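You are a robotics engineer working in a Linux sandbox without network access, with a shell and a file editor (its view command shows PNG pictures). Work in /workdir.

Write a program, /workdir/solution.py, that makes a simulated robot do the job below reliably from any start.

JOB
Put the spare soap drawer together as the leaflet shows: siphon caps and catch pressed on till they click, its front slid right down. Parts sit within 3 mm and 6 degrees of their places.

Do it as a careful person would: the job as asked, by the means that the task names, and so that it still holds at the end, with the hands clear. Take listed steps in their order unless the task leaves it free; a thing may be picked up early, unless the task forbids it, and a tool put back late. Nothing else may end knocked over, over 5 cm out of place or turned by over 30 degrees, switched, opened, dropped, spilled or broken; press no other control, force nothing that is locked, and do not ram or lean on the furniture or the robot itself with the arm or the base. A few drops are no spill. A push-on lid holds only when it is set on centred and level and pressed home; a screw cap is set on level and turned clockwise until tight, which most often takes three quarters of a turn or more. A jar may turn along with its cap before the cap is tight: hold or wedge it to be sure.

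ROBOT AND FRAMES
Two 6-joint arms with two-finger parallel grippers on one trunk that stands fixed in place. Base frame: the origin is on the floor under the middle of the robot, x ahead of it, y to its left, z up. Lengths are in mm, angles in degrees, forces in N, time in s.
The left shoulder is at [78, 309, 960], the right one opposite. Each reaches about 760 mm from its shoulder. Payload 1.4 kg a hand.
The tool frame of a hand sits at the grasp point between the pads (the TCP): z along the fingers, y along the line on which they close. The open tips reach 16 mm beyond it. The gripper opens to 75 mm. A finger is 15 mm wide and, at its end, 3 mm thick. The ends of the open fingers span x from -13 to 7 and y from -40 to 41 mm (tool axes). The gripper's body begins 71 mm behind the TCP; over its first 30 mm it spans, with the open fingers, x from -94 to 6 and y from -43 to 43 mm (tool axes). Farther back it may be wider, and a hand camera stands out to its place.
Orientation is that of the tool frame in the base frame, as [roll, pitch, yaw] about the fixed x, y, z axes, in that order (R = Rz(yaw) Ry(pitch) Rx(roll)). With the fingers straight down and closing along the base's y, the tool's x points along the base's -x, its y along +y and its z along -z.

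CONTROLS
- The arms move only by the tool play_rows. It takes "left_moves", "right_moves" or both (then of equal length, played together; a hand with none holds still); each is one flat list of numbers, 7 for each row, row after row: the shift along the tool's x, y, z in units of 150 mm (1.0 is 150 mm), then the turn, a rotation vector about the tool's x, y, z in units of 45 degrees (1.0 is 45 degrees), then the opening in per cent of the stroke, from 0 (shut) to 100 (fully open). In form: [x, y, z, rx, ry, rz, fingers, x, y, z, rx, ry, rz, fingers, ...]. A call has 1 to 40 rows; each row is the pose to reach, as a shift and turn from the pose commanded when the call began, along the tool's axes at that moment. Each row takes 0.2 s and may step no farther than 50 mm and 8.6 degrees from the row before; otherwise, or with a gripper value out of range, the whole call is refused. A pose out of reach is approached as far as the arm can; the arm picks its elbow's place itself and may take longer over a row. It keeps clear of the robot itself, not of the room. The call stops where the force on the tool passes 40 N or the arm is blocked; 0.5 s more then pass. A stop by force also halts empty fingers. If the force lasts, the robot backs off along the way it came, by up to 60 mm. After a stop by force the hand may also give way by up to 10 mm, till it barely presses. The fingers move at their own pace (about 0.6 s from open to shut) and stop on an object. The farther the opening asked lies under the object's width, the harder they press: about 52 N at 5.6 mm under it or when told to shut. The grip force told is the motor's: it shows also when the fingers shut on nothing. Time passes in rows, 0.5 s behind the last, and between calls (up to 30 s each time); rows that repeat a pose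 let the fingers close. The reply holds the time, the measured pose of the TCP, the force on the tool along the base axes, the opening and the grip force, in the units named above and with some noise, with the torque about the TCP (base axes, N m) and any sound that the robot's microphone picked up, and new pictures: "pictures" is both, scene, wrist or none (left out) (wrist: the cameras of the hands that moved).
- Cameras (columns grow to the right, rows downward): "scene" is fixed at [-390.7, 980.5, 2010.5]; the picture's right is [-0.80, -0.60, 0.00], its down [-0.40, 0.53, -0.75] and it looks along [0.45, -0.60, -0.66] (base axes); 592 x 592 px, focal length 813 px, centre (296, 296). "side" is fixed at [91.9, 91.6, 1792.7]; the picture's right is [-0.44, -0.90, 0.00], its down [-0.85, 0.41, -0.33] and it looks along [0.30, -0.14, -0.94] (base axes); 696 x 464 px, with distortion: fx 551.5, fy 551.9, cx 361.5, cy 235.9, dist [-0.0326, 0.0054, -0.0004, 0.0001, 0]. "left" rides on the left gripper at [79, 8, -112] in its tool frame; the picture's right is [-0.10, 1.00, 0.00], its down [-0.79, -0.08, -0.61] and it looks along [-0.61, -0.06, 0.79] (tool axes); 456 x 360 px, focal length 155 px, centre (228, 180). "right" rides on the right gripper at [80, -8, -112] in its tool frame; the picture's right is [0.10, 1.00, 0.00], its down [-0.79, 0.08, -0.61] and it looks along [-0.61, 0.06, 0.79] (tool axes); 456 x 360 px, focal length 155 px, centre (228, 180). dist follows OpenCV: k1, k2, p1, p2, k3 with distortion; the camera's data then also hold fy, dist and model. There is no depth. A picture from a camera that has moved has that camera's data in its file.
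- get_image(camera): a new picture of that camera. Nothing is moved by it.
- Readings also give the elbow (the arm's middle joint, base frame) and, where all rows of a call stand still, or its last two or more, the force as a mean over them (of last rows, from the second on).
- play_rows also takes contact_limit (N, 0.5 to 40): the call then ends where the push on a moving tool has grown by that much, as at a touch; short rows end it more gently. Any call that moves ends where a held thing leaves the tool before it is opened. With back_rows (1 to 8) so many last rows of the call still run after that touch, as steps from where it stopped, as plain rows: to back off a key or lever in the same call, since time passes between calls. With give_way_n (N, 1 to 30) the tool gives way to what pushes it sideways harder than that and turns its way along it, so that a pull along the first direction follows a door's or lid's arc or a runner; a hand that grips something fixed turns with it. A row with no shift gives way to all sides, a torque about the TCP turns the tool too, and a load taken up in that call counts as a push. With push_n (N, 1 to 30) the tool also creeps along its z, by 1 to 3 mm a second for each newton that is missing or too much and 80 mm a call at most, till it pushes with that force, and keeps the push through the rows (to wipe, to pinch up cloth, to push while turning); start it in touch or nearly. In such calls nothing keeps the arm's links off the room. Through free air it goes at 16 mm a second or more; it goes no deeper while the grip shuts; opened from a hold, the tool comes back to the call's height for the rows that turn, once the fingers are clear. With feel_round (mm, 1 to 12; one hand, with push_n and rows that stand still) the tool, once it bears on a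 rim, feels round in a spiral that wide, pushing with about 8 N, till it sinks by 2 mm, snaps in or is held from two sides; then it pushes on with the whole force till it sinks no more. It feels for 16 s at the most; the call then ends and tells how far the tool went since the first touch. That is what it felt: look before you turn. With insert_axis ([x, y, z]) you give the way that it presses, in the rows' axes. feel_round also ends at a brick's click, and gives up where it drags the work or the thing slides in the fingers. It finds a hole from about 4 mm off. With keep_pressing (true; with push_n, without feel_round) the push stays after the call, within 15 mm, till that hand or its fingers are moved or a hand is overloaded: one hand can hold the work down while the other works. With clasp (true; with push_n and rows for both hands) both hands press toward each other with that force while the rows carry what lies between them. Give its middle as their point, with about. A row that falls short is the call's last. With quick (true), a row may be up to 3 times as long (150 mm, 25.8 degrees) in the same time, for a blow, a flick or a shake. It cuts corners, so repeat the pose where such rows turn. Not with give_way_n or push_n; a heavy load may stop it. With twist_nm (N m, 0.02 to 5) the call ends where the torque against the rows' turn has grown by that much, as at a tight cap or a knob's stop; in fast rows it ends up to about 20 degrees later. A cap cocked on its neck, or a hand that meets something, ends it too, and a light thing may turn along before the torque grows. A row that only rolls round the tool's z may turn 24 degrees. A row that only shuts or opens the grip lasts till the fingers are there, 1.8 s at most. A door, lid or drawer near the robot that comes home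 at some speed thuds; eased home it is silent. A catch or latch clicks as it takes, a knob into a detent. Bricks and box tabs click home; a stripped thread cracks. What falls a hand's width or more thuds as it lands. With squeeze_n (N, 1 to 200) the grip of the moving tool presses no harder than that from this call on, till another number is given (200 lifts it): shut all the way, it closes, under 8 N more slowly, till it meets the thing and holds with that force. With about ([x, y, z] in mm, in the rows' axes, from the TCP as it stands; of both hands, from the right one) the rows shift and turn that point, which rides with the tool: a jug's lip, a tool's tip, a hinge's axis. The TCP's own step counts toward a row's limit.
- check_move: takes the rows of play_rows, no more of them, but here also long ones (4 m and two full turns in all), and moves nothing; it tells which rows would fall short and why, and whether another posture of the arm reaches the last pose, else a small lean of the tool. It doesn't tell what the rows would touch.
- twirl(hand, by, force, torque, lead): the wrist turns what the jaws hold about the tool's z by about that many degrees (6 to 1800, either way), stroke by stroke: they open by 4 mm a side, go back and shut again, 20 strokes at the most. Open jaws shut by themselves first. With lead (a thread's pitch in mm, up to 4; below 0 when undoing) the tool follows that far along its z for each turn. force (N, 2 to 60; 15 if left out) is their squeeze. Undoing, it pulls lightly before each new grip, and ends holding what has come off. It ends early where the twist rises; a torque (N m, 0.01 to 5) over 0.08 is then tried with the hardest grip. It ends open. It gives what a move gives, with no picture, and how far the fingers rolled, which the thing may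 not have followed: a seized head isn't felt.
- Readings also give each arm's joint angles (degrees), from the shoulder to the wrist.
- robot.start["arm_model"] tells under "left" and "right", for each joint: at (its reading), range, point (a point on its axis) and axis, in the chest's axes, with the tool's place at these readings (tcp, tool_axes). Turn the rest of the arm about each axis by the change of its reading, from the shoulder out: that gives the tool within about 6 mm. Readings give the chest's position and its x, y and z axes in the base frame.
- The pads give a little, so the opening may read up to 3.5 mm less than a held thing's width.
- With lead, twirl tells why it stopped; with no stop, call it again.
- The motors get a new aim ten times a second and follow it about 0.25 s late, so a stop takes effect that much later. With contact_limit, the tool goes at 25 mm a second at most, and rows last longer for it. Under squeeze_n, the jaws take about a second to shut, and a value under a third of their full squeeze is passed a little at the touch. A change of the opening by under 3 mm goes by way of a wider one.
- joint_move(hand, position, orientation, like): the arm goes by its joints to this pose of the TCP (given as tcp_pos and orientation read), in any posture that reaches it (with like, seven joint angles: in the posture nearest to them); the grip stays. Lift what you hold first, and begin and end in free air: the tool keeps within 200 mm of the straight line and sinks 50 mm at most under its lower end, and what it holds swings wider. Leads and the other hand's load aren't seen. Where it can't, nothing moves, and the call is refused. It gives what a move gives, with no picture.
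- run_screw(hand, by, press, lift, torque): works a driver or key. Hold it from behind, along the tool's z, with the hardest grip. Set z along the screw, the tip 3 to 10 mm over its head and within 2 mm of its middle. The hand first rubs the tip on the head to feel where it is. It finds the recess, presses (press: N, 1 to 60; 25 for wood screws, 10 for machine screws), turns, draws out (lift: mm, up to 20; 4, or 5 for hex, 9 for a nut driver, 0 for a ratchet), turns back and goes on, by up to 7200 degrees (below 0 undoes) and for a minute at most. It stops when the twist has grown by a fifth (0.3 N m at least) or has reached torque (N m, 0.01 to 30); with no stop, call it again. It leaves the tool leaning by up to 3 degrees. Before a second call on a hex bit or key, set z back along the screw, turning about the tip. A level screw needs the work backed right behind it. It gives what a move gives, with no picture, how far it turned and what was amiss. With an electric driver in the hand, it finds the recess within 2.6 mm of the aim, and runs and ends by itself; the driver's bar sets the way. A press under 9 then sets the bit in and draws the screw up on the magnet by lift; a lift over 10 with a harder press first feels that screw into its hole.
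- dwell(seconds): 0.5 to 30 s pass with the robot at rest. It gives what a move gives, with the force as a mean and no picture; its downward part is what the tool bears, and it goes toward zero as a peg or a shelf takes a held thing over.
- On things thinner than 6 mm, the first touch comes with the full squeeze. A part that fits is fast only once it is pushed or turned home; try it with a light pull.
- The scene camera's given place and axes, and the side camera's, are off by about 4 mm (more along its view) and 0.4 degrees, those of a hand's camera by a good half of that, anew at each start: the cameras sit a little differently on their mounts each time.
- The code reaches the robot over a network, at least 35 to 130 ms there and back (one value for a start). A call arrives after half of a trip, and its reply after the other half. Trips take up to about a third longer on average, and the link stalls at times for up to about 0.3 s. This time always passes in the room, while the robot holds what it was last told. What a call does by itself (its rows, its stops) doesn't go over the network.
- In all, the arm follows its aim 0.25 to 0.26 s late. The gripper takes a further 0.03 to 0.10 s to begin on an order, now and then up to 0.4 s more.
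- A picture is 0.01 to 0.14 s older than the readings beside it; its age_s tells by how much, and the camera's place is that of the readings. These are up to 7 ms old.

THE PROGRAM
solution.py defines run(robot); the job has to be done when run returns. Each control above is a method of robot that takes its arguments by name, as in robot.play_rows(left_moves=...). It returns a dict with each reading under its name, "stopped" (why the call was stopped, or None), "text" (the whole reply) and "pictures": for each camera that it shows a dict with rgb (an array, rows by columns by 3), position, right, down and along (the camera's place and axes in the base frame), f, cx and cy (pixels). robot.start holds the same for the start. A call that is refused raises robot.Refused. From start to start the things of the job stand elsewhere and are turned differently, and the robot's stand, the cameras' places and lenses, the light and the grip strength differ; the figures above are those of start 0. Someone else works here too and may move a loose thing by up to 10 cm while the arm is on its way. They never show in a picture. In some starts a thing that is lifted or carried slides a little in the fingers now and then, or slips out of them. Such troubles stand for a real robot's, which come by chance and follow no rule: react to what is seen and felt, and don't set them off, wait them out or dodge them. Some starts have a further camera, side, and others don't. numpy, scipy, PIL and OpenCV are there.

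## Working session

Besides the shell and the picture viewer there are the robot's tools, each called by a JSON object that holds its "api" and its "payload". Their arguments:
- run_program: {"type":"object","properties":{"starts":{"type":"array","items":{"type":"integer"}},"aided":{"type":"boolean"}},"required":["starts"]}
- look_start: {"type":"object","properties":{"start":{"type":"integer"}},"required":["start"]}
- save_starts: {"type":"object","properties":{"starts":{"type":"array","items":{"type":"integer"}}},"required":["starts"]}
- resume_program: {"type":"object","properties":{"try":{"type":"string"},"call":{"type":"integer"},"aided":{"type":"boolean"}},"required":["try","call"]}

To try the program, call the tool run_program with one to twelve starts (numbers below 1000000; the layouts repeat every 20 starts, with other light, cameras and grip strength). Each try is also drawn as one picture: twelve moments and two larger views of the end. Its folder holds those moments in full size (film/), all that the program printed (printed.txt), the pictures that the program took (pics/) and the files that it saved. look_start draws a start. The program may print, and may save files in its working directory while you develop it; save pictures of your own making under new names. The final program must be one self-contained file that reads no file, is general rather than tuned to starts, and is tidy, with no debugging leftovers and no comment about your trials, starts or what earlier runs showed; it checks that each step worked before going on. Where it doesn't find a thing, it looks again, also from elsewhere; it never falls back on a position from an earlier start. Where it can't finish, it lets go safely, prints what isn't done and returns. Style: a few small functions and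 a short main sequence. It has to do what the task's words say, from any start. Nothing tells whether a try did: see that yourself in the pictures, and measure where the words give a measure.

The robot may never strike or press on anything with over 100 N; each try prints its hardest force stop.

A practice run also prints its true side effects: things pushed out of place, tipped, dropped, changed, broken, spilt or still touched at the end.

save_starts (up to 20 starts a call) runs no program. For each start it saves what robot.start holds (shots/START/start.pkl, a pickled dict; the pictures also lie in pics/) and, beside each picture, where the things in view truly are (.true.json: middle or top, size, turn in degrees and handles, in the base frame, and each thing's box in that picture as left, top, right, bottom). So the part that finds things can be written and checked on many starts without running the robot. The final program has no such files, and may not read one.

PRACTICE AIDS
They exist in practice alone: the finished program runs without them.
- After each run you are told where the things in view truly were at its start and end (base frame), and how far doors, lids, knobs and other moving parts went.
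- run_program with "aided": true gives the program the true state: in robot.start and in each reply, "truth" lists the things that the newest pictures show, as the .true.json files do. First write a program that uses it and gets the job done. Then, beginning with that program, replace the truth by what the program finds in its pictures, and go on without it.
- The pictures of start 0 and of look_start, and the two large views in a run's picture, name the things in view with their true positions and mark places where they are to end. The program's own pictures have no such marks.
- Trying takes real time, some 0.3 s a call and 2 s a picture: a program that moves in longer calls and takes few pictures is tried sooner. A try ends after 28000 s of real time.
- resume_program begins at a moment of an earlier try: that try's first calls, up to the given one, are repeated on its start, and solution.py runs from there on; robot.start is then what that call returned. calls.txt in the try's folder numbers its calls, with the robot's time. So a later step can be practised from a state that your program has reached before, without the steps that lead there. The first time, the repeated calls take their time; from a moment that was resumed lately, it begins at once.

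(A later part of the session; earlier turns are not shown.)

```bash
cd /workdir; cat src/c_vision.py src/c_zfind.py
```

```text
# ---------------------------------------------------------------- seeing

class View:
    """One picture, with its camera's pose T and the bodies that are expected in it; riders move with it."""

    def __init__(self, picture, T, scene, riders=()):
        self.rgb, self.scene, self.riders, self._T, self.doubt = picture["rgb"], scene, riders, T, None
        self.f, self.centre = picture["f"], np.array([picture["cx"], picture["cy"]])
        self.size = np.array(self.rgb.shape[1::-1])
        self.smooth = cv2.GaussianBlur(self.rgb.astype(np.float32), (0, 0), 0.6)
        self.slopes = [cv2.Scharr(self.smooth, -1, *d, scale=1 / 32) for d in ((1, 0), (0, 1))]
        sharp, soft = (np.hypot(*[cv2.GaussianBlur(s[..., 1], (0, 0), k) for s in self.slopes]) for k in (0.1, 1))
        crest = (soft > 8) & (soft >= cv2.dilate(soft, np.ones((3, 3))))
        self.blur = np.clip(np.percentile(sharp[crest] / soft[crest], 30) ** 2 - 1, 0.3, 1.6) ** -0.5

    @property
    def T(self):
        return self._T

    @T.setter
    def T(self, T):
        for body in self.riders:
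            body.T = T @ inv(self._T) @ body.T
        self._T = T

    def project(self, points):
        local = apply(inv(self.T), points)
        return local[..., :2] / np.maximum(local[..., 2:], 1) * self.f + self.centre

    def rays(self, pixels):
        return np.c_[(pixels - self.centre) / self.f, np.ones(len(pixels))]

    def cast(self, pixels, scene):
        """Face label, inverse depth and colour of what each pixel should show."""
        rays, (u, v) = self.rays(pixels).T, pixels.T.copy()
        label, near, colour = np.zeros(len(u), int), np.zeros(len(u)), np.tile(WOOD, (len(u), 1))
        for index, body in enumerate(body for body in scene if body.T is not None):
            eye = inv(body.T) @ self.T
            starts = np.cumsum([0] + [len(solid.corners) for solid in body.solids[:-1]])
            outline = self.project(apply(body.T, body.corners))
            bounds = zip(np.minimum.reduceat(outline, starts), np.maximum.reduceat(outline, starts))
            for solid, ((u0, v0), (u1, v1)) in zip(body.solids, bounds):
                inside = np.flatnonzero((u > u0) & (u < u1) & (v > v0) & (v < v1))
                planes = solid.planes @ eye
                front = planes[:, 3] > 0
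                if len(inside) and front.any():
                    depth = -(planes[:, :3] / (planes[:, 3:] + 1e-9)) @ rays[:, inside]
                    entry = depth[front].min(0)
                    hit = entry > np.maximum(depth[~front].max(0), near[inside])
                    face, inside = np.flatnonzero(front)[depth[front][:, hit].argmin(0)], inside[hit]
                    label[inside], near[inside] = solid.faces[face] ^ index, entry[hit]
                    colour[inside] = solid.colours[face]
        return label, near, colour

    def edge_points(self, body, spacing, source=None):
        """Points on the visible edges of a body, with their normals in the picture."""
        ends, eye = [], inv(body.T) @ self.T[:, 3]
        for k, solid in enumerate(body.solids):
            a, b, left, right = solid.edges.T
            front = solid.planes @ eye > 0
            shown = (front[left] != front[right]) | (front[left] & (solid.faces[left] != solid.faces[right]))
            ends.append(np.stack([solid.corners[a[shown]], solid.corners[b[shown]]], 1))
            if source is not None: source.append(np.c_[np.full(shown.sum(), k), a[shown], b[shown]])  #DEV
        ends = apply(body.T, np.concatenate(ends))
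        lengths = norm(np.diff(self.project(ends), axis=1)[:, 0], axis=1)
        counts = np.clip(lengths / spacing + np.arange(len(ends)) * 0.618 % 1, 0, 150).astype(int)
        edge = np.repeat(np.arange(len(ends)), counts)
        along = (np.concatenate([np.arange(n) for n in counts]) + 0.5) / counts[edge]
        spans = ends[edge, 1] - ends[edge, 0]
        points = ends[edge, 0] + along[:, None] * spans
        pixels, depth = self.project(points), apply(inv(self.T), points)[:, 2]
        normals = (self.project(points + 1e-3 * spans) - pixels)[:, ::-1] * [1, -1]
        normals /= norm(normals, axis=1, keepdims=True) + 1e-12
        keep = np.flatnonzero((depth > 20) & ((pixels > 5) & (pixels < self.size - 5)).all(1))
        sides = np.concatenate([pixels[keep] + s * normals[keep] for s in (-0.05, 0.05)])
        label, near = (x.reshape(2, -1) for x in self.cast(sides, self.scene)[:2])
        keep = keep[(label[0] != label[1]) & (near.min(0) * (depth[keep] - 1) < 1)]
        if source is not None: source[:] = [np.concatenate(source)[edge[keep]], along[keep]]  #DEV
        return points[keep], normals[keep]

    def edge_scores(self, points, normals, shifts):
        """How well the picture, shifted along each normal, shows the run of faces expected there."""
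        n, pixels, across = len(points), self.project(points), np.arange(-3.375, 3.4, 0.25)
        label, _, colour = self.cast((pixels[:, None] + across[:, None] * normals[:, None]).reshape(-1, 2), self.scene)
        places = np.where(np.diff(label.reshape(n, -1)) != 0, across[1:] - 0.125, np.inf)
        nearest = np.arange(n)[:, None], np.abs(places).argsort(1)[:, :3]
        places, contrast = places[nearest], np.diff(colour.reshape(n, -1, 3), axis=1)[nearest]
        contrast = contrast - 0.8 * contrast.mean(2, keepdims=True)
        used = np.isfinite(places)
        places = np.where(used, places, 0)
        where = pixels[:, None, None] + (places[..., None] + shifts)[..., None] * normals[:, None, None] - 0.5
        where = where.reshape(n, -1, 2).astype(np.float32)
        slope = sum(cv2.remap(s, where, None, cv2.INTER_CUBIC) * normals[:, k, None, None]
                    for k, s in enumerate(self.slopes)).reshape(n, 3, -1, 3)
        agrees = used[..., None] & ((slope * contrast[:, :, None]).sum(3) >= 0)
        slope = (slope * agrees[..., None]).reshape(n, 3, -1)
        overlap = np.exp(-0.5 * ((places[:, None] - places[..., None]) / self.blur) ** 2)
        overlap = overlap * used[:, None] * used[..., None] + 0.05 * np.eye(3)
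        energy = (slope * (inv(overlap) @ slope)).reshape(n, 3, len(shifts), 3).sum((1, 3))
        return np.sqrt(energy / 3), 1 / used.sum(1).clip(1)

    def jacobian(self, points, normals, origin):
        """Pixels that each edge moves along its normal for each mm and degree of a nudge about origin."""
        local = apply(inv(self.T), points)
        pull = np.c_[normals, -(normals * local[:, :2]).sum(1) / local[:, 2]] * self.f / local[:, 2:]
        pull = pull @ self.T[:3, :3].T
        return np.c_[pull, np.radians(np.cross(points - origin, pull))]


def best_peaks(scores, shifts, expected, width):
    """Place and strength of the likeliest peak in each row of scores."""
    middle = scores[:, 1:-1]
    peak = (middle >= scores[:, :-2]) & (middle > scores[:, 2:])
    merit = peak * middle / (middle + 8) * np.exp(-0.5 * ((shifts[1:-1] - expected[:, None]) / width) ** 2)
    row, k = np.arange(len(scores)), merit.argmax(1) + 1
    before, top, after = scores[row, k - 1], scores[row, k], scores[row, k + 1]
    fraction = np.clip(0.5 * (before - after) / np.minimum(before - 2 * top + after, -1e-6), -0.5, 0.5)
    return shifts[k] + fraction * (shifts[1] - shifts[0]), top * (merit.max(1) > 0)


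def rough_step(J, scores, share, shifts, covariance):
    """Draws ever narrower clouds of steps and gives the one that puts most edges on edges."""
    merit = (scores ** 2 / (scores ** 2 + 100) * share[:, None]).astype(np.float32)
    root, rows = np.linalg.cholesky(covariance), np.arange(len(J)) * len(shifts)
    best = rng.normal(size=(60, len(root)))
    for width in np.geomspace(max(shifts[-1] / 6, 0.8), 0.5, 6):
        table = gaussian_filter1d(merit, 2 * width, axis=1, mode="constant")
        table[:, [0, -1]] = table.mean(1, keepdims=True)
        spread = np.linalg.cholesky(np.cov(best.T) + 1e-6 * np.eye(len(root)))
        draws = best[rng.integers(len(best), size=1200)] + 0.7 * rng.normal(size=(1200, len(root))) @ spread.T
        index = np.clip(2 * (draws @ (J @ root).T - shifts[0]) + 0.5, 0, len(shifts) - 1).astype(int)
        total = table.ravel()[rows + index].sum(1) - 0.3 * (draws ** 2).sum(1)
        best = draws[np.argsort(-total)[:60]]
    return root @ best[0]


Fit = namedtuple("Fit", "shares merits covariance")


def fit(views, bodies, doubts, spacing=1.5):
    """Moves the view or bodies named in doubts till the edges of the bodies lie on those in the pictures.

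    Gives for each body the share of its edges that do and by how many points that beats half, and the doubt left."""
    starts, covariance = {mover: mover.T for mover in doubts}, block_diag(*doubts.values())
    prior, narrowing = inv(covariance), 1
    for _ in range(6):
        edges = [(view, body, *view.edge_points(body, spacing)) for view in views for body in bodies]
        edges = [edge for edge in edges if len(edge[2])]
        if sum(len(points) for _, _, points, _ in edges) < 10:
            return Fit(np.zeros(len(bodies)), np.full(len(bodies), -np.inf), covariance)
        J = np.block([[view.jacobian(points, normals, mover.T[:3, 3]) * ((mover is body) - (mover is view))
                       for mover in doubts] for view, body, points, normals in edges])
        reach = np.clip(np.ceil(3 * narrowing * np.percentile(((J @ covariance) * J).sum(1), 80) ** 0.5), 3, 30)
        shifts = np.arange(-reach, reach + 0.1, 0.5)
        scores, share = map(np.concatenate, zip(*[view.edge_scores(*edge, shifts) for view, _, *edge in edges]))
        back = np.concatenate([change(mover.T, start) for mover, start in starts.items()])
        step = rough_step(J, scores, share, shifts, covariance * narrowing ** 2) if reach > 3 else 0 * back
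        for width in np.geomspace(1.5, 0.7, 5):
            found, strength = best_peaks(scores, shifts, J @ step, width)
            miss = (found - J @ step) / width
            weight = share * strength ** 2 / (strength ** 2 + 9) / (1 + (miss / 0.6) ** 2) ** 2 / width ** 2
            left = inv((J.T * weight) @ J + prior)
            step = left @ (J.T @ (weight * found) + prior @ back)
        for mover, part in zip(doubts, step.reshape(-1, 6)):
            mover.T = nudged(mover.T, part)
        moved = np.percentile(abs(J @ step), 90)
        if moved < 0.6:
            break
        narrowing *= min(0.5, moved / reach)
    owner = np.concatenate([[bodies.index(body)] * len(points) for _, body, points, _ in edges])
    matched = (abs(found - J @ step) < 0.7) & (strength > 1.5)
    hits, counts = (np.bincount(owner, weights, len(bodies)) for weights in (matched, None))
    return Fit(hits / (counts + 5), hits - counts / 2, left)


# ---------------------------------------------------------------- finding

LOOSE = doubt(4, 4, 3, 3, 3, 3)
STANDING = doubt(3, 3, 0.3, 0.3, 0.3, 4)


def tone(rgb):
    """Two measures of hue and one of brightness, each in units of its usual scatter."""
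    return np.log(np.float32(rgb) + 4) @ np.float32([[12, 0, 0], [-12, -12, 4], [0, 12, 0]])


def likeness(tones, *colours):
    """From 0 to 1: how surely each tone is one of these colours rather than another of the palette."""
    distance = np.stack([((tones - shade) ** 2).sum(-1) for shade in tone(PALETTE)])
    weight = np.exp(0.5 * (distance.min(0) - distance))
    return weight[[PALETTE.index(colour) for colour in colours]].sum(0) / weight.sum(0)


class Clues:
    """How much each pixel of a view speaks for a thing of this colour; what the scene explains says nothing."""

    def __init__(self, view, colour):
        self.view, tones = view, tone(view.smooth)
        tones -= np.median(tones[likeness(tones, WOOD) > 0.5], 0) - tone(WOOD)
        own, possible = likeness(tones, colour), likeness(tones, *(GREYS if colour in GREYS else [colour]))
        grid = np.mgrid[1:view.size[0]:2, 1:view.size[1]:2].T
        label, _, expected = (x.reshape(*grid.shape[:2], -1) for x in view.cast(grid.reshape(-1, 2), view.scene))
        alike = (likeness(tone(expected), colour) > 0.5) | (expected == BLACK).all(2)
        outline = cv2.morphologyEx(np.float32(label % 9973), cv2.MORPH_GRADIENT, np.ones((2, 2))) > 0
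        self.shown, unknown = (1 - cv2.dilate(cv2.resize(np.float32(mask), view.size), np.ones((3, 3)))
                               for mask in (alike, outline))
        self.faces = np.array([0.3 * own + 0.4 * (possible - 1), own - 0.4]) * self.shown
        self.telling, self.possible = self.shown * unknown, possible
        slopes = np.array([norm(np.cos(angle) * view.slopes[0] + np.sin(angle) * view.slopes[1], axis=2)
                           for angle in np.arange(8) * np.pi / 8], np.float32)
        top = slopes.max(0) + 1e-3
        strength = top ** 2 / (top ** 2 + (1 + view.smooth.mean(2) / 18) ** 2)
        self.sharp = (slopes / top) ** 8 * strength * cv2.dilate(possible, np.ones((5, 5))) * self.telling
        self.lure = (self.sharp.max(0) * cv2.dilate(own + 0.05, np.ones((5, 5)))).astype(float) ** 2 + 1e-9

    def coloured(self, points):
        """The share of these points that have the colour, where nothing else explains it."""
        pixels = np.float32(self.view.project(points))[None]
        return cv2.remap(self.possible * self.shown, pixels, None, cv2.INTER_NEAREST).mean()

    def propose(self, sketch, rests):
        """Slides each resting pose along till one of its edges lies on a promising pixel."""
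        view, n = self.view, len(rests)
        row, column = np.divmod(rng.choice(self.lure.size, n, p=self.lure.ravel() / self.lure.sum()), view.size[0])
        rays = view.rays(np.c_[column, row] + 0.5) @ view.T[:3, :3].T
        points = (rests[:, :3] @ np.c_[rng.choice(sketch.points, n), np.ones(n)][..., None])[..., 0] - view.T[:3, 3]
        return pose(rays * points[:, 2:] / np.minimum(rays[:, 2:], -0.2) - points) @ rests

    def judge(self, sketch, poses, blur):
        """For each pose, how much of the colour and of the edges it explains, give or take blur pixels."""
        view, local = self.view, np.float32(inv(self.view.T) @ poses)

        def seen(image, layer, points):
            pixels = view.f * points[:, :2] / np.maximum(points[:, 2:], 20) + view.centre[:, None]
            u, v = np.clip(pixels, 0, view.size[:, None] - 1).astype(int).transpose(1, 0, 2)
            return image[layer, v, u] * (u > 0) * (v > 0) * (u < view.size[0] - 1) * (v < view.size[1] - 1)

        points, spans, left, right, spots, normals = (local[:, :3, :3] @ np.float32(vectors.T) for vectors in (
            sketch.points, sketch.spans, sketch.left, sketch.right, sketch.spots, sketch.normals))
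        points, spots = points + local[:, :3, 3:], spots + local[:, :3, 3:]
        left, right = (left * points).sum(1) < 0, (right * points).sum(1) < 0
        du, dv = (view.f * (spans - spans[:, 2:] * points / points[:, 2:]) / points[:, 2:]).transpose(1, 0, 2)[:2]
        length = np.hypot(du, dv) * ((left != right) | (left & sketch.creased))
        area = sketch.area * np.maximum(-(normals * spots).sum(1), 0) * view.f ** 2 / np.maximum(spots[:, 2], 20) ** 3
        edges = np.array([cv2.GaussianBlur(cv2.dilate(layer, np.ones((2 * blur - 1,) * 2)), (0, 0), blur / 2)
                          for layer in self.sharp]) - 0.15 * self.telling
        direction, lit = np.rint(np.arctan2(du, -dv) * 8 / np.pi) % 8, poses[:, 2, :3] @ sketch.normals.T > 0.7
        return (length * seen(edges, direction.astype(int), points) + area * seen(self.faces, 1 * lit, spots) / 6).sum(1)


class Sketch:
    """A thin sample of the edges and faces of solids, by which thousands of poses are judged at once."""

    def __init__(self, solids, count=150):
        edges, faces = [], []
        for solid in solids:
            edges += [[*solid.corners[[a, b]], *solid.planes[[i, j], :3],
                       [solid.faces[i] != solid.faces[j] or solid.planes[[i, j], 2].max() == 1] * 3]
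                      for a, b, i, j in solid.edges]
            hull = ConvexHull(solid.corners)
            faces += [[*solid.corners[k], plane[:3]] for k, plane in zip(hull.simplices, hull.equations)]
        edges, faces = np.array(edges), np.array(faces)
        lengths = norm(edges[:, 1] - edges[:, 0], axis=1)
        areas = norm(np.cross(faces[:, 1] - faces[:, 0], faces[:, 2] - faces[:, 0]), axis=1) / 2
        edges, faces = (x[np.searchsorted(size.cumsum(), (np.arange(count) + 0.5) / count * size.sum())]
                        for x, size in ((edges, lengths), (faces, areas)))
        spans = edges[:, 1] - edges[:, 0]
        self.points = edges[:, 0] + rng.random((count, 1)) * spans
        self.spans = spans / norm(spans, axis=1, keepdims=True) * lengths.sum() / count
        self.left, self.right, self.creased = edges[:, 2], edges[:, 3], edges[:, 4, 0] > 0
        self.spots = (rng.dirichlet((1, 1, 1), count)[..., None] * faces[:, :3]).sum(1)
        self.normals, self.area = faces[:, 3], areas.sum() / count


def guesses(clues, body, rests, allowed):
    """A few distinct poses that explain the clues well. They are bred from these resting poses."""
    sketch = Sketch(body.solids)
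    scale = np.repeat([1, 40 / norm(sketch.points, axis=1).max()], 3) * [2, 2, 0.7, 0.7, 0.7, 3]

    def judge(poses, blur):
        return sum(clue.judge(sketch, poses, blur) for clue in clues) - 1e6 * ~allowed(poses[:, :3, 3])

    poses = np.concatenate([clue.propose(sketch, rests) for clue in clues])
    poses = poses[allowed(poses[:, :3, 3])]
    if len(poses) < 40:
        return []
    poses = poses[np.argsort(-judge(poses, 5))[:40]]
    for blur in (5, 5, 4, 4, 3, 3, 2, 2, 1, 1, 1):
        steps = rng.normal(size=(40, 40, 6)) * rng.random((40, 40, 1)) * scale * blur
        steps[:, 0] = 0
        brood = pose(turn=steps[..., 3:].reshape(-1, 3)).reshape(40, 40, 4, 4) @ poses[:, None]
        brood[..., :3, 3] = poses[:, None, :3, 3] + steps[..., :3]
        scores = judge(brood.reshape(-1, 4, 4), blur).reshape(40, 40)
        poses = brood[np.arange(40), scores.argmax(1)]
    distinct = []
    for T in poses[np.argsort(-scores.max(1))]:
        new = all(cdist(apply(T, body.corners), apply(other, body.corners)).min(0).max() > 7 for other in distinct)
        if new and max(clue.coloured(apply(T, sketch.spots)) for clue in clues) > 0.5:
            distinct.append(T)
    return distinct[:6]


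def best_fit(views, body, poses, spread=LOOSE, spacing=1.5):
    """Fits the body from each of these poses and leaves it at the best. Gives the share of its edges that fit."""
    results = [(-np.inf, 0, None)]
    for body.T in list(poses):
        result = fit(views, [body], {body: spread}, spacing)
        results.append((result.merits[0], result.shares[0], body.T))
    _, share, body.T = max(results, key=lambda result: result[0])
    return share


def lying_poses(body, n):
    """Random ways for a body to lie on a side of its hull, at height 0."""
    hull = ConvexHull(body.corners)
    a, b, c = body.corners[hull.simplices.T]
    areas = norm(np.cross(b - a, c - a), axis=1)
    sides = [pose((0, 0, -plane[3]), Rotation.align_vectors([0, 0, -1], plane[:3])[0].as_rotvec(degrees=True))
             for plane in hull.equations]
    return rng.choice(sides, n, p=areas / areas.sum())


def find(views, part, board, fallen):
    """Looks for a part near the cameras, standing and, if it may have fallen, lying. Its pose stays None if it fails."""
    middle, n = np.mean([view.T[:2, 3] for view in views], 0) + (60, 0), 5000
    half_turn = pose((part.corners.min(0) + part.corners.max(0)) * (1, 1, 0), (0, 0, 180))

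    def allowed(places):
        on_bench = (abs(places - board[:3, 3] - (-25, 0, 30)) < (205, 500, 50)).all(1)
        return on_bench & (norm(places[:, :2] - middle, axis=1) < 320)

    clues, poses = [Clues(view, part.colour) for view in views], []
    for rests in [np.eye(4)] + [lying_poses(part, n)] * fallen:
        levels, yaws = board[2, 3] + rng.choice([-10, 0, 0], n), rng.uniform(0, 360, n)
        poses += guesses(clues, part, pose(np.outer(levels, (0, 0, 1)), np.outer(yaws, (0, 0, 1))) @ rests, allowed)
    share = best_fit(views, part, poses) and best_fit(views, part, [part.T, part.T @ half_turn])
    if share > 0.5:
        stand_up(views, part, board, share)
    else:
        part.T = None
    debug("find", None, views[-1], part=part, share=share, n=len(poses))  #DEV


def stand_up(views, part, board, share):
    """Takes a part to stand level on the board or the bench if that fits about as well as its pose does."""
    found = part.T
    x, y, _ = found[:3, 3] - board[:3, 3]
    level = board @ pose((x, y, level_at(x, y)), (0, 0, np.degrees(np.arctan2(*found[1::-1, 0]))))
    gaps = (apply(level, part.corners) - apply(found, part.corners))[:, 2]
    if np.ptp(gaps) > 8 or best_fit(views, part, [level], STANDING * 4) < share - 0.15:
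        part.T = found
```

```bash
cd /workdir; cat src/d_chain.py src/e_arm.py src/f_plan.py
```

```text
# ---------------------------------------------------------------- arms

class Chain:
    """The kinematics of one arm. It takes single postures and poses as well as stacks of them."""

    def __init__(self, model, chest):
        turning = np.any(model["axis"], axis=1)
        self.at, self.range, self.axes = (np.array(model[key])[turning] for key in ("at", "range", "axis"))
        self.points = np.array(model["point"])[turning] + chest
        self.tool = pose(np.add(model["tcp"], chest), turn_of(np.transpose(model["tool_axes"])))

    def forward(self, joints, point=(0, 0, 0)):
        """The tool's pose, and the nudge that a degree of each joint gives to a point of the tool."""
        T, axes, pivots = np.eye(4), [], []
        for angle, pivot, axis in zip((joints - self.at).T, self.points, self.axes):
            T = T @ pose(pivot, np.multiply.outer(angle, axis)) @ pose(-pivot)
            axes.append(T[..., :3, :3] @ axis)
            pivots.append(T[..., :3, :] @ [*pivot, 1])
        T = T @ self.tool
        shifts = np.radians(np.cross(axes, T[..., :3, :] @ [*point, 1] - pivots))
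        return T, np.moveaxis(np.concatenate([shifts, axes], -1), 0, -1)

    def inverse(self, goal):
        """Joint angles that give the tool this pose; nan where there are none."""
        joints = np.tile([0, 30, 100, 40, 90, 0.0], goal.shape[:-2] + (1,))
        for _ in range(14):
            T, J = self.forward(joints)
            step = np.linalg.solve(J + 1e-9 * np.eye(6), change(T, goal)[..., None])[..., 0]
            size = abs(step[..., :5]).max(-1, keepdims=True)
            joints = (joints + step / np.maximum(1, size / 30) + 180) % 360 - 180
            if size.max() < 0.01:
                break
        return np.where(size < 0.1, joints, np.nan)


class Trouble(Exception):
    """A step did not work out."""


def camera_pose(picture):
    return pose(picture["position"], turn_of(np.transpose([picture[k] for k in ("right", "down", "along")])))


class Arm:
    """One arm with its camera.

    A Kalman filter learns from each picture how the arm differs from its readings: error holds
    six joint offsets, a shift of the shoulder and a nudge of the tool in its own axes."""

    def __init__(self, robot, side, scene):
        self.robot, self.side, self.sign, self.scene = robot, side, 1 if side == "left" else -1, scene
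        self.chain = Chain(robot.start["arm_model"][side], robot.start["chest position"])
        self.error, self.covariance = np.zeros(15), doubt(*np.repeat([2, 2, 8, 1, 0.3], 3))
        self.joints, self.opening, self.held, self.grip, self.snapped = None, 75, None, None, False
        self.note(robot.start)
        self.aim = self.joints
        picture, hand = robot.start["pictures"][side], self.hand(np.eye(4))
        view = View(picture, inv(self.chain.forward(self.joints)[0]) @ camera_pose(picture), hand)
        fit([view], hand[:1], {view: doubt(1.5, 1.5, 1.5, 0.25, 0.25, 0.25)}, 3)
        self.mount = view.T

    def hand(self, T):
        return [Body(finger_solids(self.width, -self.sign), T), Body(PALM, T)]

    def note(self, reply):
        """Takes in the readings of a reply."""
        turn = Rotation.from_euler("xyz", reply[f"{self.side}_orientation"], degrees=True).as_rotvec(degrees=True)
        joints = self.chain.inverse(pose(reply[f"{self.side}_tcp_pos"], turn))
        if self.joints is not None:
            self.covariance[:6, :6] += np.diag(abs(joints - self.joints) * [1, 1, 1, 1, 9, 1] * 0.04 ** 2)
        self.joints, self.width = joints, reply[f"{self.side}_gripper_width"]
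        self.force = np.array(reply[f"{self.side}_contact_force"])
        self.listen(reply)
        self.update()

    def listen(self, reply):
        self.snapped |= "snap" in reply["text"] or "click" in reply["text"]

    def update(self):
        """Works out the tool's true pose T, and moves along what it holds."""
        error = self.error
        self.T = pose(error[6:9]) @ self.chain.forward(self.joints + error[:6])[0] @ pose(error[9:12], error[12:])
        if self.held:
            self.held.T = self.T @ self.grip

    def solve(self, goal):
        """The joint readings at which the tool is truly at goal."""
        error = self.error
        return self.chain.inverse(pose(-error[6:9]) @ goal @ inv(pose(error[9:12], error[12:]))) - error[:6]

    def view(self):
        """Takes a picture."""
        reply, hand = self.robot.get_image(camera=self.side), self.hand(self.T)
        self.listen(reply)
        return View(reply["pictures"][self.side], self.T @ self.mount, self.scene.bodies + hand,
                    hand + [self.held] * bool(self.held))

    def look(self):
        """Takes a picture and finds from the board and the drawer where it was taken from."""
        scene, view = self.scene, self.view()
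        expected, drawer = view.T, scene.drawer.T
        self.covariance[9:, 9:] += doubt(0.4, 0.4, 0.4, 0.1, 0.1, 0.1)
        J = self.chain.forward(self.joints + self.error[:6], self.mount[:3, 3])[1]
        H = np.c_[J, np.eye(6, 3), nudge_of(self.T, expected[:3, 3])]
        spread = H @ self.covariance @ H.T
        tries = [(10, expected, drawer, None)]
        for slack in (1, 2, 4, 2, 4, 8):
            _, view.T, scene.drawer.T, _ = max(tries, key=lambda result: result[0])
            doubts = {view: spread + doubt(2, 2, 2, 0.7, 0.7, 0.7) * slack ** 2,
                      scene.drawer: doubt(*np.array([1, 1, 0, 0, 0, 0.3]) * slack * scene.jostled + 0.01)}
            shares, merits, left = fit([view], [scene.board, scene.drawer], doubts, 4)
            tries.append((merits.sum(), view.T, scene.drawer.T, left))
            if merits.min() > -2 and shares.max() > 0.65:
                break
        _, view.T, scene.drawer.T, left = max(tries, key=lambda result: result[0])
        if left is not None:
            gain = self.covariance @ H.T @ inv(spread + 3 * left[:6, :6])
            self.error += gain @ change(expected, view.T)
            self.covariance -= gain @ H @ self.covariance
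        debug("look", self, view, shares=shares, miss=change(expected, view.T), slack=len(tries) - 1, expected=expected, spread=spread, merits=[t[0] for t in tries])  #DEV
        scene.follow_drawer(drawer)
        self.update()
        view.riders, view.doubt = view.riders[:2], H @ self.covariance @ H.T
        view.T = self.T @ self.mount
        return view

    def rows(self, path):
        """The rows that take the aim along a path of joint readings."""
        steps = inv(self.chain.forward(self.aim)[0]) @ self.chain.forward(np.array(path))[0]
        rows = np.c_[steps[:, :3, 3] / 150, turn_of(steps) / 45, np.full(len(steps), self.opening / 0.75)]
        return {f"{self.side}_moves": rows.ravel().tolist()}

    @functools.cache
    def reaches(self, *tool):
        """Asks the robot whether the arm can come down to a tool pose, given flat, without meeting its body."""
        above, there = self.solve(pose([(0, 0, 120), (-8, 0, -4)]) @ np.reshape(tool, (4, 4)))
        path = [*np.linspace(self.aim, above, 5)[1:], there]
        return np.isfinite(path).all() and "short" not in self.robot.check_move(**self.rows(path))["text"]

    def play(self, path):
        try:
            reply = self.robot.play_rows(**self.rows(path))
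        except self.robot.Refused as refusal:
            raise Trouble(f"a move was refused ({refusal})") from refusal
        self.note(reply)
        mishap = reply["stopped"] or "out of reach" * ("out of reach" in reply["text"])
        leash = 1.8 + 0.4 * norm(self.force)   # more lag than that means that the robot has cut the rows short
        self.aim = self.joints + np.clip(path[-1] - self.joints, -leash, leash) * (not mishap)
        debug("play", self, reply=reply)  #DEV
        if mishap:
            raise Trouble(mishap)

    def sweep(self, joints, pace=25):
        """Moves the aim evenly to these joint readings, by about pace mm a row."""
        ends = self.chain.forward(np.linspace(self.aim, joints, 9))[0]
        steps = change(ends[:-1], ends[1:])
        count = int(8 * max(norm(steps[:, :3], axis=1).max() / pace, norm(steps[:, 3:], axis=1).max() / 7.5)) + 2
        path = np.linspace(self.aim, joints, count + 1)[1:]
        for chunk in np.array_split(path, 1 + count // 22):
            self.play(chunk)

    def go(self, goal, pace=25):
        joints = self.solve(goal)
        if np.isnan(joints).any():
            raise Trouble("out of reach")
        self.sweep(joints, pace)

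    def steer(self, goal, rise=None):
        """Closes most of the gap to goal; with rise, the aim goes up by that much whatever the gap in height.

        In free air the aim skips the play that friction gives the shoulder when it reverses."""
        step = np.clip(0.7 * change(self.T, goal), -8, 8)
        step[2] = step[2] if rise is None else rise
        turns = np.linalg.solve(self.chain.forward(self.joints + self.error[:6])[1], step)
        lag = (self.aim - self.joints)[1]
        if abs(turns[1]) > 0.08 and -0.7 < lag < 1 and self.force[2] < 3:
            turns[1] += max(0.35 - lag, 0) if turns[1] > 0 else -0.7 - lag
        self.play(np.linspace(self.aim, self.aim + turns, 5)[1:])

    def settle(self, goal, within=0.4):
        """Brings the tool to goal, more exactly sideways than in height."""
        for _ in range(7):
            gap = change(self.T, goal)
            if norm(gap[:2]) < within and abs(gap[2]) < 1 + within and norm(gap[3:]) < 1.5 * within:
                break
            self.steer(goal)

    def lower(self, goal, force=4, stride=4, till_snap=False):
        """Goes down to goal in steps, or till the tool bears on something with that force. Gives the height left."""
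        height, stalls = self.T[2, 3] - goal[2, 3], 0
        while height > 0.7 and stalls < 8 + 2 * min(self.force[2], force) and not (till_snap and self.snapped):
            step, before = np.clip(height / 2, 1.5, stride), height
            self.steer(goal, -step)
            height = self.T[2, 3] - goal[2, 3]
            stalls = max(0, stalls + 1 - 3 * (before - height) / step)
            if self.force[2] > force and (before - height < step / 2 or self.force[2] > force + 8):
                break
        return height

    def ease(self):
        """Takes the pressure off."""
        self.sweep(self.joints, 6)

    def set_opening(self, opening):
        self.opening = opening
        self.play([self.aim] * 5)


# ---------------------------------------------------------------- planning

GAP = 6          # room between an open finger and the part
HEADROOM = 100   # height over the board at which things are carried
UNEVEN = [box(xs, ys, (-1, 20), SLATE) for xs, ys in (   # where the drawer and the parts' stands take up the board
    ((-80, 110), (-150, 150)), ((-85, 95), (-240, -165)), ((-90, -10), (160, 300)))]


class Scene:
    """What is known of the work. The surroundings are the bench and the room that the leaflet may take."""

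    def __init__(self):
        self.board, self.drawer, self.parts = Body(board_solids()), Body(drawer_solids()), make_parts()
        self.surroundings = Body([box((-200, 600), (-520, 520), (-50, -10), WOOD),
                                  box((178, 400), (-300, 300), (-10, 280), WHITE)])
        self.bodies = [self.board, self.drawer, *self.parts, Body(PLINTH, np.eye(4))]
        self.jostled = 0.5

    def follow_drawer(self, before):
        """Moves the seated parts along with the drawer."""
        for part in self.parts:
            if part.seated:
                part.T = self.drawer.T @ inv(before) @ part.T

    def obstacles(self, part):
        return [body for body in [self.surroundings] + self.bodies if body.T is not None and body is not part]


def aloft(scene, tool, points):
    """The tool's pose raised or lowered till the lowest of these points of it is at carrying height."""
    return raised(tool, scene.board.T[2, 3] + HEADROOM - apply(tool, points)[:, 2].min())


def strain(arm, tools):
    """How near the arm comes to its joints' limits at each tool pose; inf where it can't get there."""
    joints = arm.solve(tools)
    margin = np.nan_to_num(np.minimum(joints - arm.chain.range[:, 0], arm.chain.range[:, 1] - joints))
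    margin[:, 2] -= 20   # near full stretch the elbow's last degrees give no reach
    return np.where(margin.min(1) > 4, (5 / np.maximum(margin, 1)).sum(1), np.inf)


def holds(arm, part, T, among=None):
    """The ways for an arm to hold a part that stands at T: cost and tool pose by the number of the grasp."""
    among = range(len(part.grasps)) if among is None else among
    ways = [(k, T @ twin @ part.grasps[k].T) for k in among for twin in part.twins]
    ways = [(k, tool) for k, tool in ways if tool[2, 2] < -0.6]
    if not ways:
        return {}
    tools, best = np.array([tool for _, tool in ways]), {}
    obstacles = [Body(part.solids, T)] + arm.scene.obstacles(part)
    lifted = raised(tools, arm.scene.board.T[2, 3] + HEADROOM - apply(T, part.corners)[:, 2].min())
    costs = strain(arm, tools) + strain(arm, lifted) + 15 * (tools[:, 2, 0] + 0.1) ** 2
    for failed in part.failed:
        costs += 3 * np.exp(-(norm(change(failed, tools), axis=1) / 20) ** 2)
    for i in np.argsort(costs)[:np.isfinite(costs).sum()]:
        k, tool = ways[i]
        points, room = hand_points(part.grasps[k].width + 2 * GAP)
        if k not in best and all((body.clearance(apply(tool, points)) > room).all() for body in obstacles):
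            best[k] = costs[i] + part.grasps[k].cost, tool
    return best


Move = namedtuple("Move", "cost arm grasp start end")


def best_move(arms, part, starts, ends, limit=np.inf):
    """The cheapest way to carry a part between two places, given each arm's holds at both; or None."""
    moves = [Move(start[k][0] + end[k][0], arm, part.grasps[k], start[k][1], end[k][1])
             for arm, start, end in zip(arms, starts, ends) for k in start if k in end]
    for move in sorted(moves, key=lambda move: move.cost):
        if move.cost < limit and all(tool[0, 3] > 340 or move.arm.reaches(*tool.flat) for tool in move[3:]):
            return move


def resting_places(scene, part):
    """Poses on the board or the bench where the part can stand clear of everything."""
    edges = np.concatenate([apply(body.T, wire(body.solids, 8)) for body in scene.obstacles(part)])
    body, outline, uneven = Body(part.solids), wire(part.solids, 20), Body(UNEVEN, scene.board.T)
    for x, y, yaw in rng.uniform((-150, -440, 0), (120, 440, 360), (9000, 3)):
        body.T = scene.board.T @ pose((x, y, level_at(x, y)), (0, 0, yaw))
        near = edges[norm(edges - body.T[:3, 3], axis=1) < 130]
        if body.T[0, 3] > 280 and uneven.clearance(apply(body.T, outline)).min() > 0 and (body.clearance(near) > 9).all():
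            yield body.T


def plan(arms, part):
    """The next move for a part, and whether it ends in the seat or else on the board, for a new grasp."""
    scene = arms[0].scene
    starts, ends = ([holds(arm, part, T) for arm in arms] for T in (part.T, scene.drawer.T @ part.seat))
    direct = best_move(arms, part, starts, ends)
    cost, best = (direct.cost, (direct, True)) if direct else (np.inf, None)
    useful = sorted(set().union(*starts, *ends))
    for count, T in enumerate(resting_places(scene, part) if cost > 14 else ()):
        stops = [holds(arm, part, T, useful) for arm in arms]
        first = best_move(arms, part, starts, stops, cost - 4)
        second = first and best_move(arms, part, stops, ends, cost - 4 - first.cost)
        if second:
            cost, best = first.cost + second.cost + 4, (first, False)
        if count > (40 if best else 150):
            break
    if not best:
        raise Trouble("no grasp brings it to its place")
    return best
```

```bash
cd /workdir; cat src/g_steps.py; cat dev/pre.py; cat dev/mk.sh
```

```text
# ---------------------------------------------------------------- steps

STATIONS = [((10, 210, 15, 10), (-30, 260, 0, -8), (0, 310, -35, 10)),
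            ((30, 90, -25, 10), (-30, 60, -10, -8), (-50, 190, 10, 10)),
            ((30, 300, 30, 10), (-30, 370, 10, -8), (20, 400, -20, 10))]
OFFSETS = [(0, 0), (0, 0)] + [(r * np.sin(a), r * np.cos(a)) for r in (1.3, 2.6) for a in np.radians([0, 180, 60, 240, 120, 300])]


def watching(x, y, z, yaw, tilt=10):
    """A tool pose with the fingers down, tilted a little ahead, and the camera looking that way."""
    return pose((x, y, z), (0, 0, yaw)) @ pose(turn=(0, 180 - tilt, 0))


def travel(arm, tool):
    """Goes over a tool pose at carrying height, unless the arm is over it already."""
    points = hand_points(75)[0]
    if arm.held:
        points = np.r_[points, apply(arm.grip, arm.held.corners)]
    if norm(np.delete(change(arm.T, tool), 2)) > 12:
        up, over = (aloft(arm.scene, T, points) for T in (arm.T, tool))
        if up[2, 3] > arm.T[2, 3] + 10:
            arm.go(up, 15)
        arm.go(raised(over, max(0, tool[2, 3] - over[2, 3])))


def park(arm):
    goal = watching(260, 430 * arm.sign, 960, 25 * arm.sign)
    if norm(change(arm.T, goal)[:3]) > 60:
        with suppress(Trouble):
            if arm.T[2, 3] < 900:
                travel(arm, goal)
        arm.go(goal, 35)


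def find_board(arm):
    """Finds the board with the drawer on it. It lies level and square before the robot."""
    scene, whole = arm.scene, Body(board_solids() + drawer_solids())
    places = np.array(list(itertools.product(np.linspace(330, 490, 4), np.linspace(-130, 70, 5), [730])))
    for x, y, yaw in ((350, -120, 10), (320, -30, 15), (340, -220, 20), (360, -70, -10)):
        arm.go(watching(x, y, 930, yaw))
        view = arm.view()
        view.scene = view.scene + [whole]
        lever = nudge_of(pose(view.T[:3, 3]), places.mean(0))
        share = best_fit([view], whole, pose(rng.normal(places, (10, 10, 0))), lever @ doubt(22, 22, 8, 3, 3, 3) @ lever.T, 4)
        debug("note", arm, what=f"board {share:.2f}")  #DEV
        if share > 0.62:
            scene.board.T = scene.drawer.T = scene.surroundings.T = pose(arm.T[:3, 3] - (inv(whole.T) @ arm.T)[:3, 3])
            for part in scene.parts:
                part.T = None if part.holder is None else scene.board.T @ part.holder
            return arm.look()
    raise Trouble("the work board was not found")


def survey(arms, parts):
    """Looks for those of the parts whose place is unknown, from ever new sides."""
    for stations, arm in itertools.product(STATIONS, arms):
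        missing, board, views = [part for part in parts if part.T is None], arm.scene.board.T, []
        if not missing:
            return
        arm.opening = 75
        for x, y, yaw, tilt in stations:
            arm.go(board @ watching(x, y * arm.sign, 165, yaw * arm.sign, tilt))
            views.append(arm.look())
            views[-1].scene = views[-1].scene + [arm.scene.surroundings]
        for part in missing:
            find(views, part, board, bool(part.failed) or stations is not STATIONS[0])
        park(arm)


def confirm(arm, part, spread):
    """Looks whether the part still is where it was."""
    view, before = arm.look(), part.T
    lever = nudge_of(pose(view.T[:3, 3]), before[:3, 3])
    spread = spread + lever @ view.doubt @ lever.T
    share = best_fit([view], part, [before], spread)
    if share < 0.6:
        share = best_fit([view], part, [part.T, before, before], spread + LOOSE)
    debug("refit", None, view, part=part, shares=[share])  #DEV
    if share < 0.42 or norm(change(before, part.T)[:3]) > 15:
        raise Trouble("it is not where it was")


def check_grip(arm):
    """Looks how the held part sits in the fingers: much as it was gripped, or else after sliding."""
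    view, part, results = arm.look(), arm.held, []
    for spreads, handicap in (((0.7, 0.2, 0.7, 0.3, 1, 0.3), 0), ((5, 0.3, 5, 0.5, 9, 0.5), 0.12)):
        part.T = arm.T @ arm.gripped
        lever = nudge_of(arm.T, part.T[:3, 3])
        share = fit([view], [part], {part: lever @ doubt(*spreads) @ lever.T}).shares[0]
        results.append((share - handicap, inv(arm.T) @ part.T))
    arm.grip = max(results, key=lambda result: result[0])[1]
    debug("grip", arm, slip=change(arm.gripped, arm.grip), wide=change(arm.gripped, results[1][1]), shares=[results[0][0], share])  #DEV
    if arm.grip is results[1][1]:
        arm.gripped = arm.grip
    arm.update()
    debug("refit", None, view, part=part, shares=[max(results[0][0], share)])  #DEV


def pick(part, move):
    arm, tool = move.arm, inv(part.T) @ move.start
    arm.opening = min(75, move.grasp.width + 2 * GAP)
    travel(arm, move.start)
    clear = apply(part.T, part.corners)[:, 2].max() + 28 - move.start[2, 3]
    spread = STANDING if part.T[2, 2] > 0.9995 else LOOSE
    arm.go(raised(move.start, clear + 12))
    confirm(arm, part, spread)
    arm.go(raised(part.T @ tool, clear - 8), 6)
    arm.settle(raised(part.T @ tool, clear - 8), 1.5)
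    arm.lower(raised(part.T @ tool, 5), stride=8)
    confirm(arm, part, spread / 9)
    arm.settle(raised(part.T @ tool, 4), 1)
    arm.lower(part.T @ tool)
    arm.settle(part.T @ tool)
    off = change(np.eye(4), inv(part.T @ tool) @ arm.T) * [1, 0, 1, 0, 1, 0]
    arm.set_opening(0)
    debug("shut", arm, off=off)  #DEV
    if not max(move.grasp.width - 4.5, 1.2) < arm.width < move.grasp.width + 1:
        raise Trouble("the fingers missed it")
    arm.held = part
    arm.grip = arm.gripped = inv(move.grasp.T @ pose(off[:3], off[3:]))
    arm.go(raised(arm.T, 30), 5)


def release(arm):
    arm.ease()
    arm.held = None
    arm.set_opening(min(75, max(arm.opening, arm.width + 1 + 2 * GAP)))
    arm.go(raised(arm.T, 45), 6)


def set_down(arm, place):
    """Puts the held part down in that pose."""
    travel(arm, place @ inv(arm.grip))
    arm.go(raised(place @ inv(arm.grip), 30), 15)
    check_grip(arm)
    arm.lower(raised(place @ inv(arm.grip), -4), 3)
    part = arm.held
    release(arm)
    part.T = place


def insert(arm, seat):
    """Slides the held part down into its seat. Where it catches on the way, it is tried a little aside."""
    part, scene = arm.held, arm.scene
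    place = inv(scene.drawer.T) @ seat

    def goal(height, aside=(0, 0)):
        return scene.drawer.T @ pose((*aside, height)) @ place @ inv(arm.grip)

    travel(arm, goal(0))
    arm.go(goal(part.stroke + 28), 15)
    check_grip(arm)
    arm.lower(goal(part.stroke + 4))
    arm.snapped = False
    for aside in OFFSETS:
        arm.settle(goal(part.stroke + 4, aside), 0.8)
        check_grip(arm)
        arm.settle(goal(part.stroke + 3, aside), 0.3)
        scene.jostled = 1.5
        height = arm.lower(goal(-6, aside), 5, 3, part.clicks) - 6
        if height < part.stroke - 5:
            height = arm.lower(goal(-10, aside), 22 if part.clicks else 10, 3, part.clicks) - 10
        debug("stop", arm, left=height, gap=change(goal(0), arm.T), click=arm.snapped)  #DEV
        if height < 3.5 or (part.clicks and arm.snapped):
            break
        arm.ease()
        arm.go(raised(arm.T, 5), 3)
    else:
        raise Trouble("it does not go in")
    release(arm)
    part.T = scene.drawer.T @ place
    part.seated = True
    view = arm.look()
    scene.jostled = 0.5
    share = fit([view], [part], {part: doubt(1, 1, 1, 1, 1, 1)}).shares[0]
    debug("refit", None, view, part=part, shares=[share])  #DEV
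    debug("seated", arm, off=change(place, inv(scene.drawer.T) @ part.T))  #DEV
    part.T = scene.drawer.T @ place
    part.seated = share > 0.45 or (part.clicks and arm.snapped)
    if not part.seated:
        raise Trouble("it did not stay in its place")


def recover(arm, origin):
    """Frees the hand after a mishap. What it still holds goes back to where it came from."""
    with suppress(Trouble):
        if arm.held and arm.width > 1:
            arm.ease()
            return set_down(arm, origin)
    with suppress(Trouble):
        release(arm)


def assemble(arms, part):
    """Brings one part into its seat, by way of a stop where it needs a new grasp."""
    for _ in range(8):
        for arm in arms:
            park(arm)
        survey(arms, [part])
        if part.T is None:
            raise Trouble(f"the {part.name} was not found")
        move, last = plan(arms, part)
        debug("plan", move.arm, name=part.name, last=last, cost=move.cost)  #DEV
        origin, end = part.T, move.end @ inv(move.grasp.T)
        try:
            pick(part, move)
            (insert if last else set_down)(move.arm, end)
        except Trouble as trouble:
            debug("trouble", move.arm, why=str(trouble))  #DEV
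            recover(move.arm, origin)
            part.failed.append(move.start)
            part.T = None
            arms = sorted(arms, key=lambda arm: arm is not move.arm)
        if part.seated:
            return
    raise Trouble(f"the {part.name} would not go into its place")


def run(robot):
    robot = Spy(robot)  #DEV
    scene = Scene()
    arms = [Arm(robot, side, scene) for side in ("right", "left")]
    try:
        park(arms[1])
        find_board(arms[0])
        survey(arms, scene.parts)
        for part in scene.parts:
            assemble(arms, part)
    except Trouble as trouble:
        print(f"Stopped: {trouble}. Not fitted:", ", ".join(part.name for part in scene.parts if not part.seated))
    except Exception: print(traceback.format_exc())  #DEV
    finally: dump()  #DEV
    for arm in arms:
        with suppress(Trouble):
            park(arm)
import pickle, time, traceback, re as _re
LOG=[];TRUTH={};LAST={}
TN={'green cap':'green siphon cap','blue cap':'blue siphon cap','cover':'softener cover','comb':'lint comb','flap':'liquid flap','catch':'release catch','front':'drawer front'}
TC={'green cap':((0,0,34.5),0),'blue cap':((0,0,34.5),0),'catch':((11.5,0,9),0),'flap':((0,0,37),90),'comb':((0,0,37),90),'cover':((0,0,14),0),'front':((0,0,39),0)}
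def truepose(name,t):
    T=pose(t['centre'],(0,0,t['yaw']+TC[name][1]))@pose(-np.array(TC[name][0]))
    if t['tilt']==0: T[2,3]=t['foot_top_z'][0]
    return T
class Spy:
    def __init__(s,r): s.r=r;s.start=r.start;s.Refused=r.Refused;s.n=0;s.see(r.start);LOG.append(dict(kind='start',start=r.start))
    def see(s,r):
        t=r.get('truth')
        if t:
            for x in (t if isinstance(t,list) else t.get('things',[])): TRUTH[x['name']]=x
        LAST['truth']=t;LAST['t']=r.get('t',LAST.get('t'));LAST['call']=s.n
    def __getattr__(s,n):
        def f(**k):
            s.n+=1;r=getattr(s.r,n)(**k);s.see(r)
            if n=='get_image' and 'heard' in r['text']: LOG.append(dict(kind='note',what='IMG '+r['text'][r['text'].index('heard'):][:30]))
            return r
        return f
def debug(kind,arm=None,view=None,**k):
    e=dict(kind=kind,t=LAST.get('t'),call=LAST.get('call'),cpu=time.process_time())
    if arm is not None: e.update(side=arm.side,T=arm.T,force=arm.force,width=arm.width,held=arm.held and arm.held.name,grip=arm.grip,lag=np.array(arm.aim-arm.joints),joints=arm.joints,error=arm.error.copy(),mount=getattr(arm,'mount',None))
    if view is not None:
        e.update(cam=view.T,rgb=view.rgb,f=view.f,centre=view.centre,truth=LAST.get('truth'),poses=[(getattr(b,'name',len(b.solids)),b.T) for b in view.scene])
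    if 'reply' in k:
        r=k.pop('reply');e.update(stopped=r['stopped'],text=' '.join(l for l in r['text'].split('\n') if not _re.match(r'(left_|right_|chest|t:|truth)',l))[:500])
    if 'part' in k: k['pT']=k['part'].T;k['part']=k['part'].name
    e.update(k);LOG.append(e)
def dump(): pickle.dump(LOG,open('log.pkl','wb'))
#!/bin/bash
# development build; with "final" the tidy one
cd /workdir
if [ "$1" = final ]; then cat src/[a-g]_*.py | grep -v '#DEV' > solution.py
else cat src/[a-g]_*.py dev/pre.py "$@" > solution.py; fi
python -m py_compile solution.py
```

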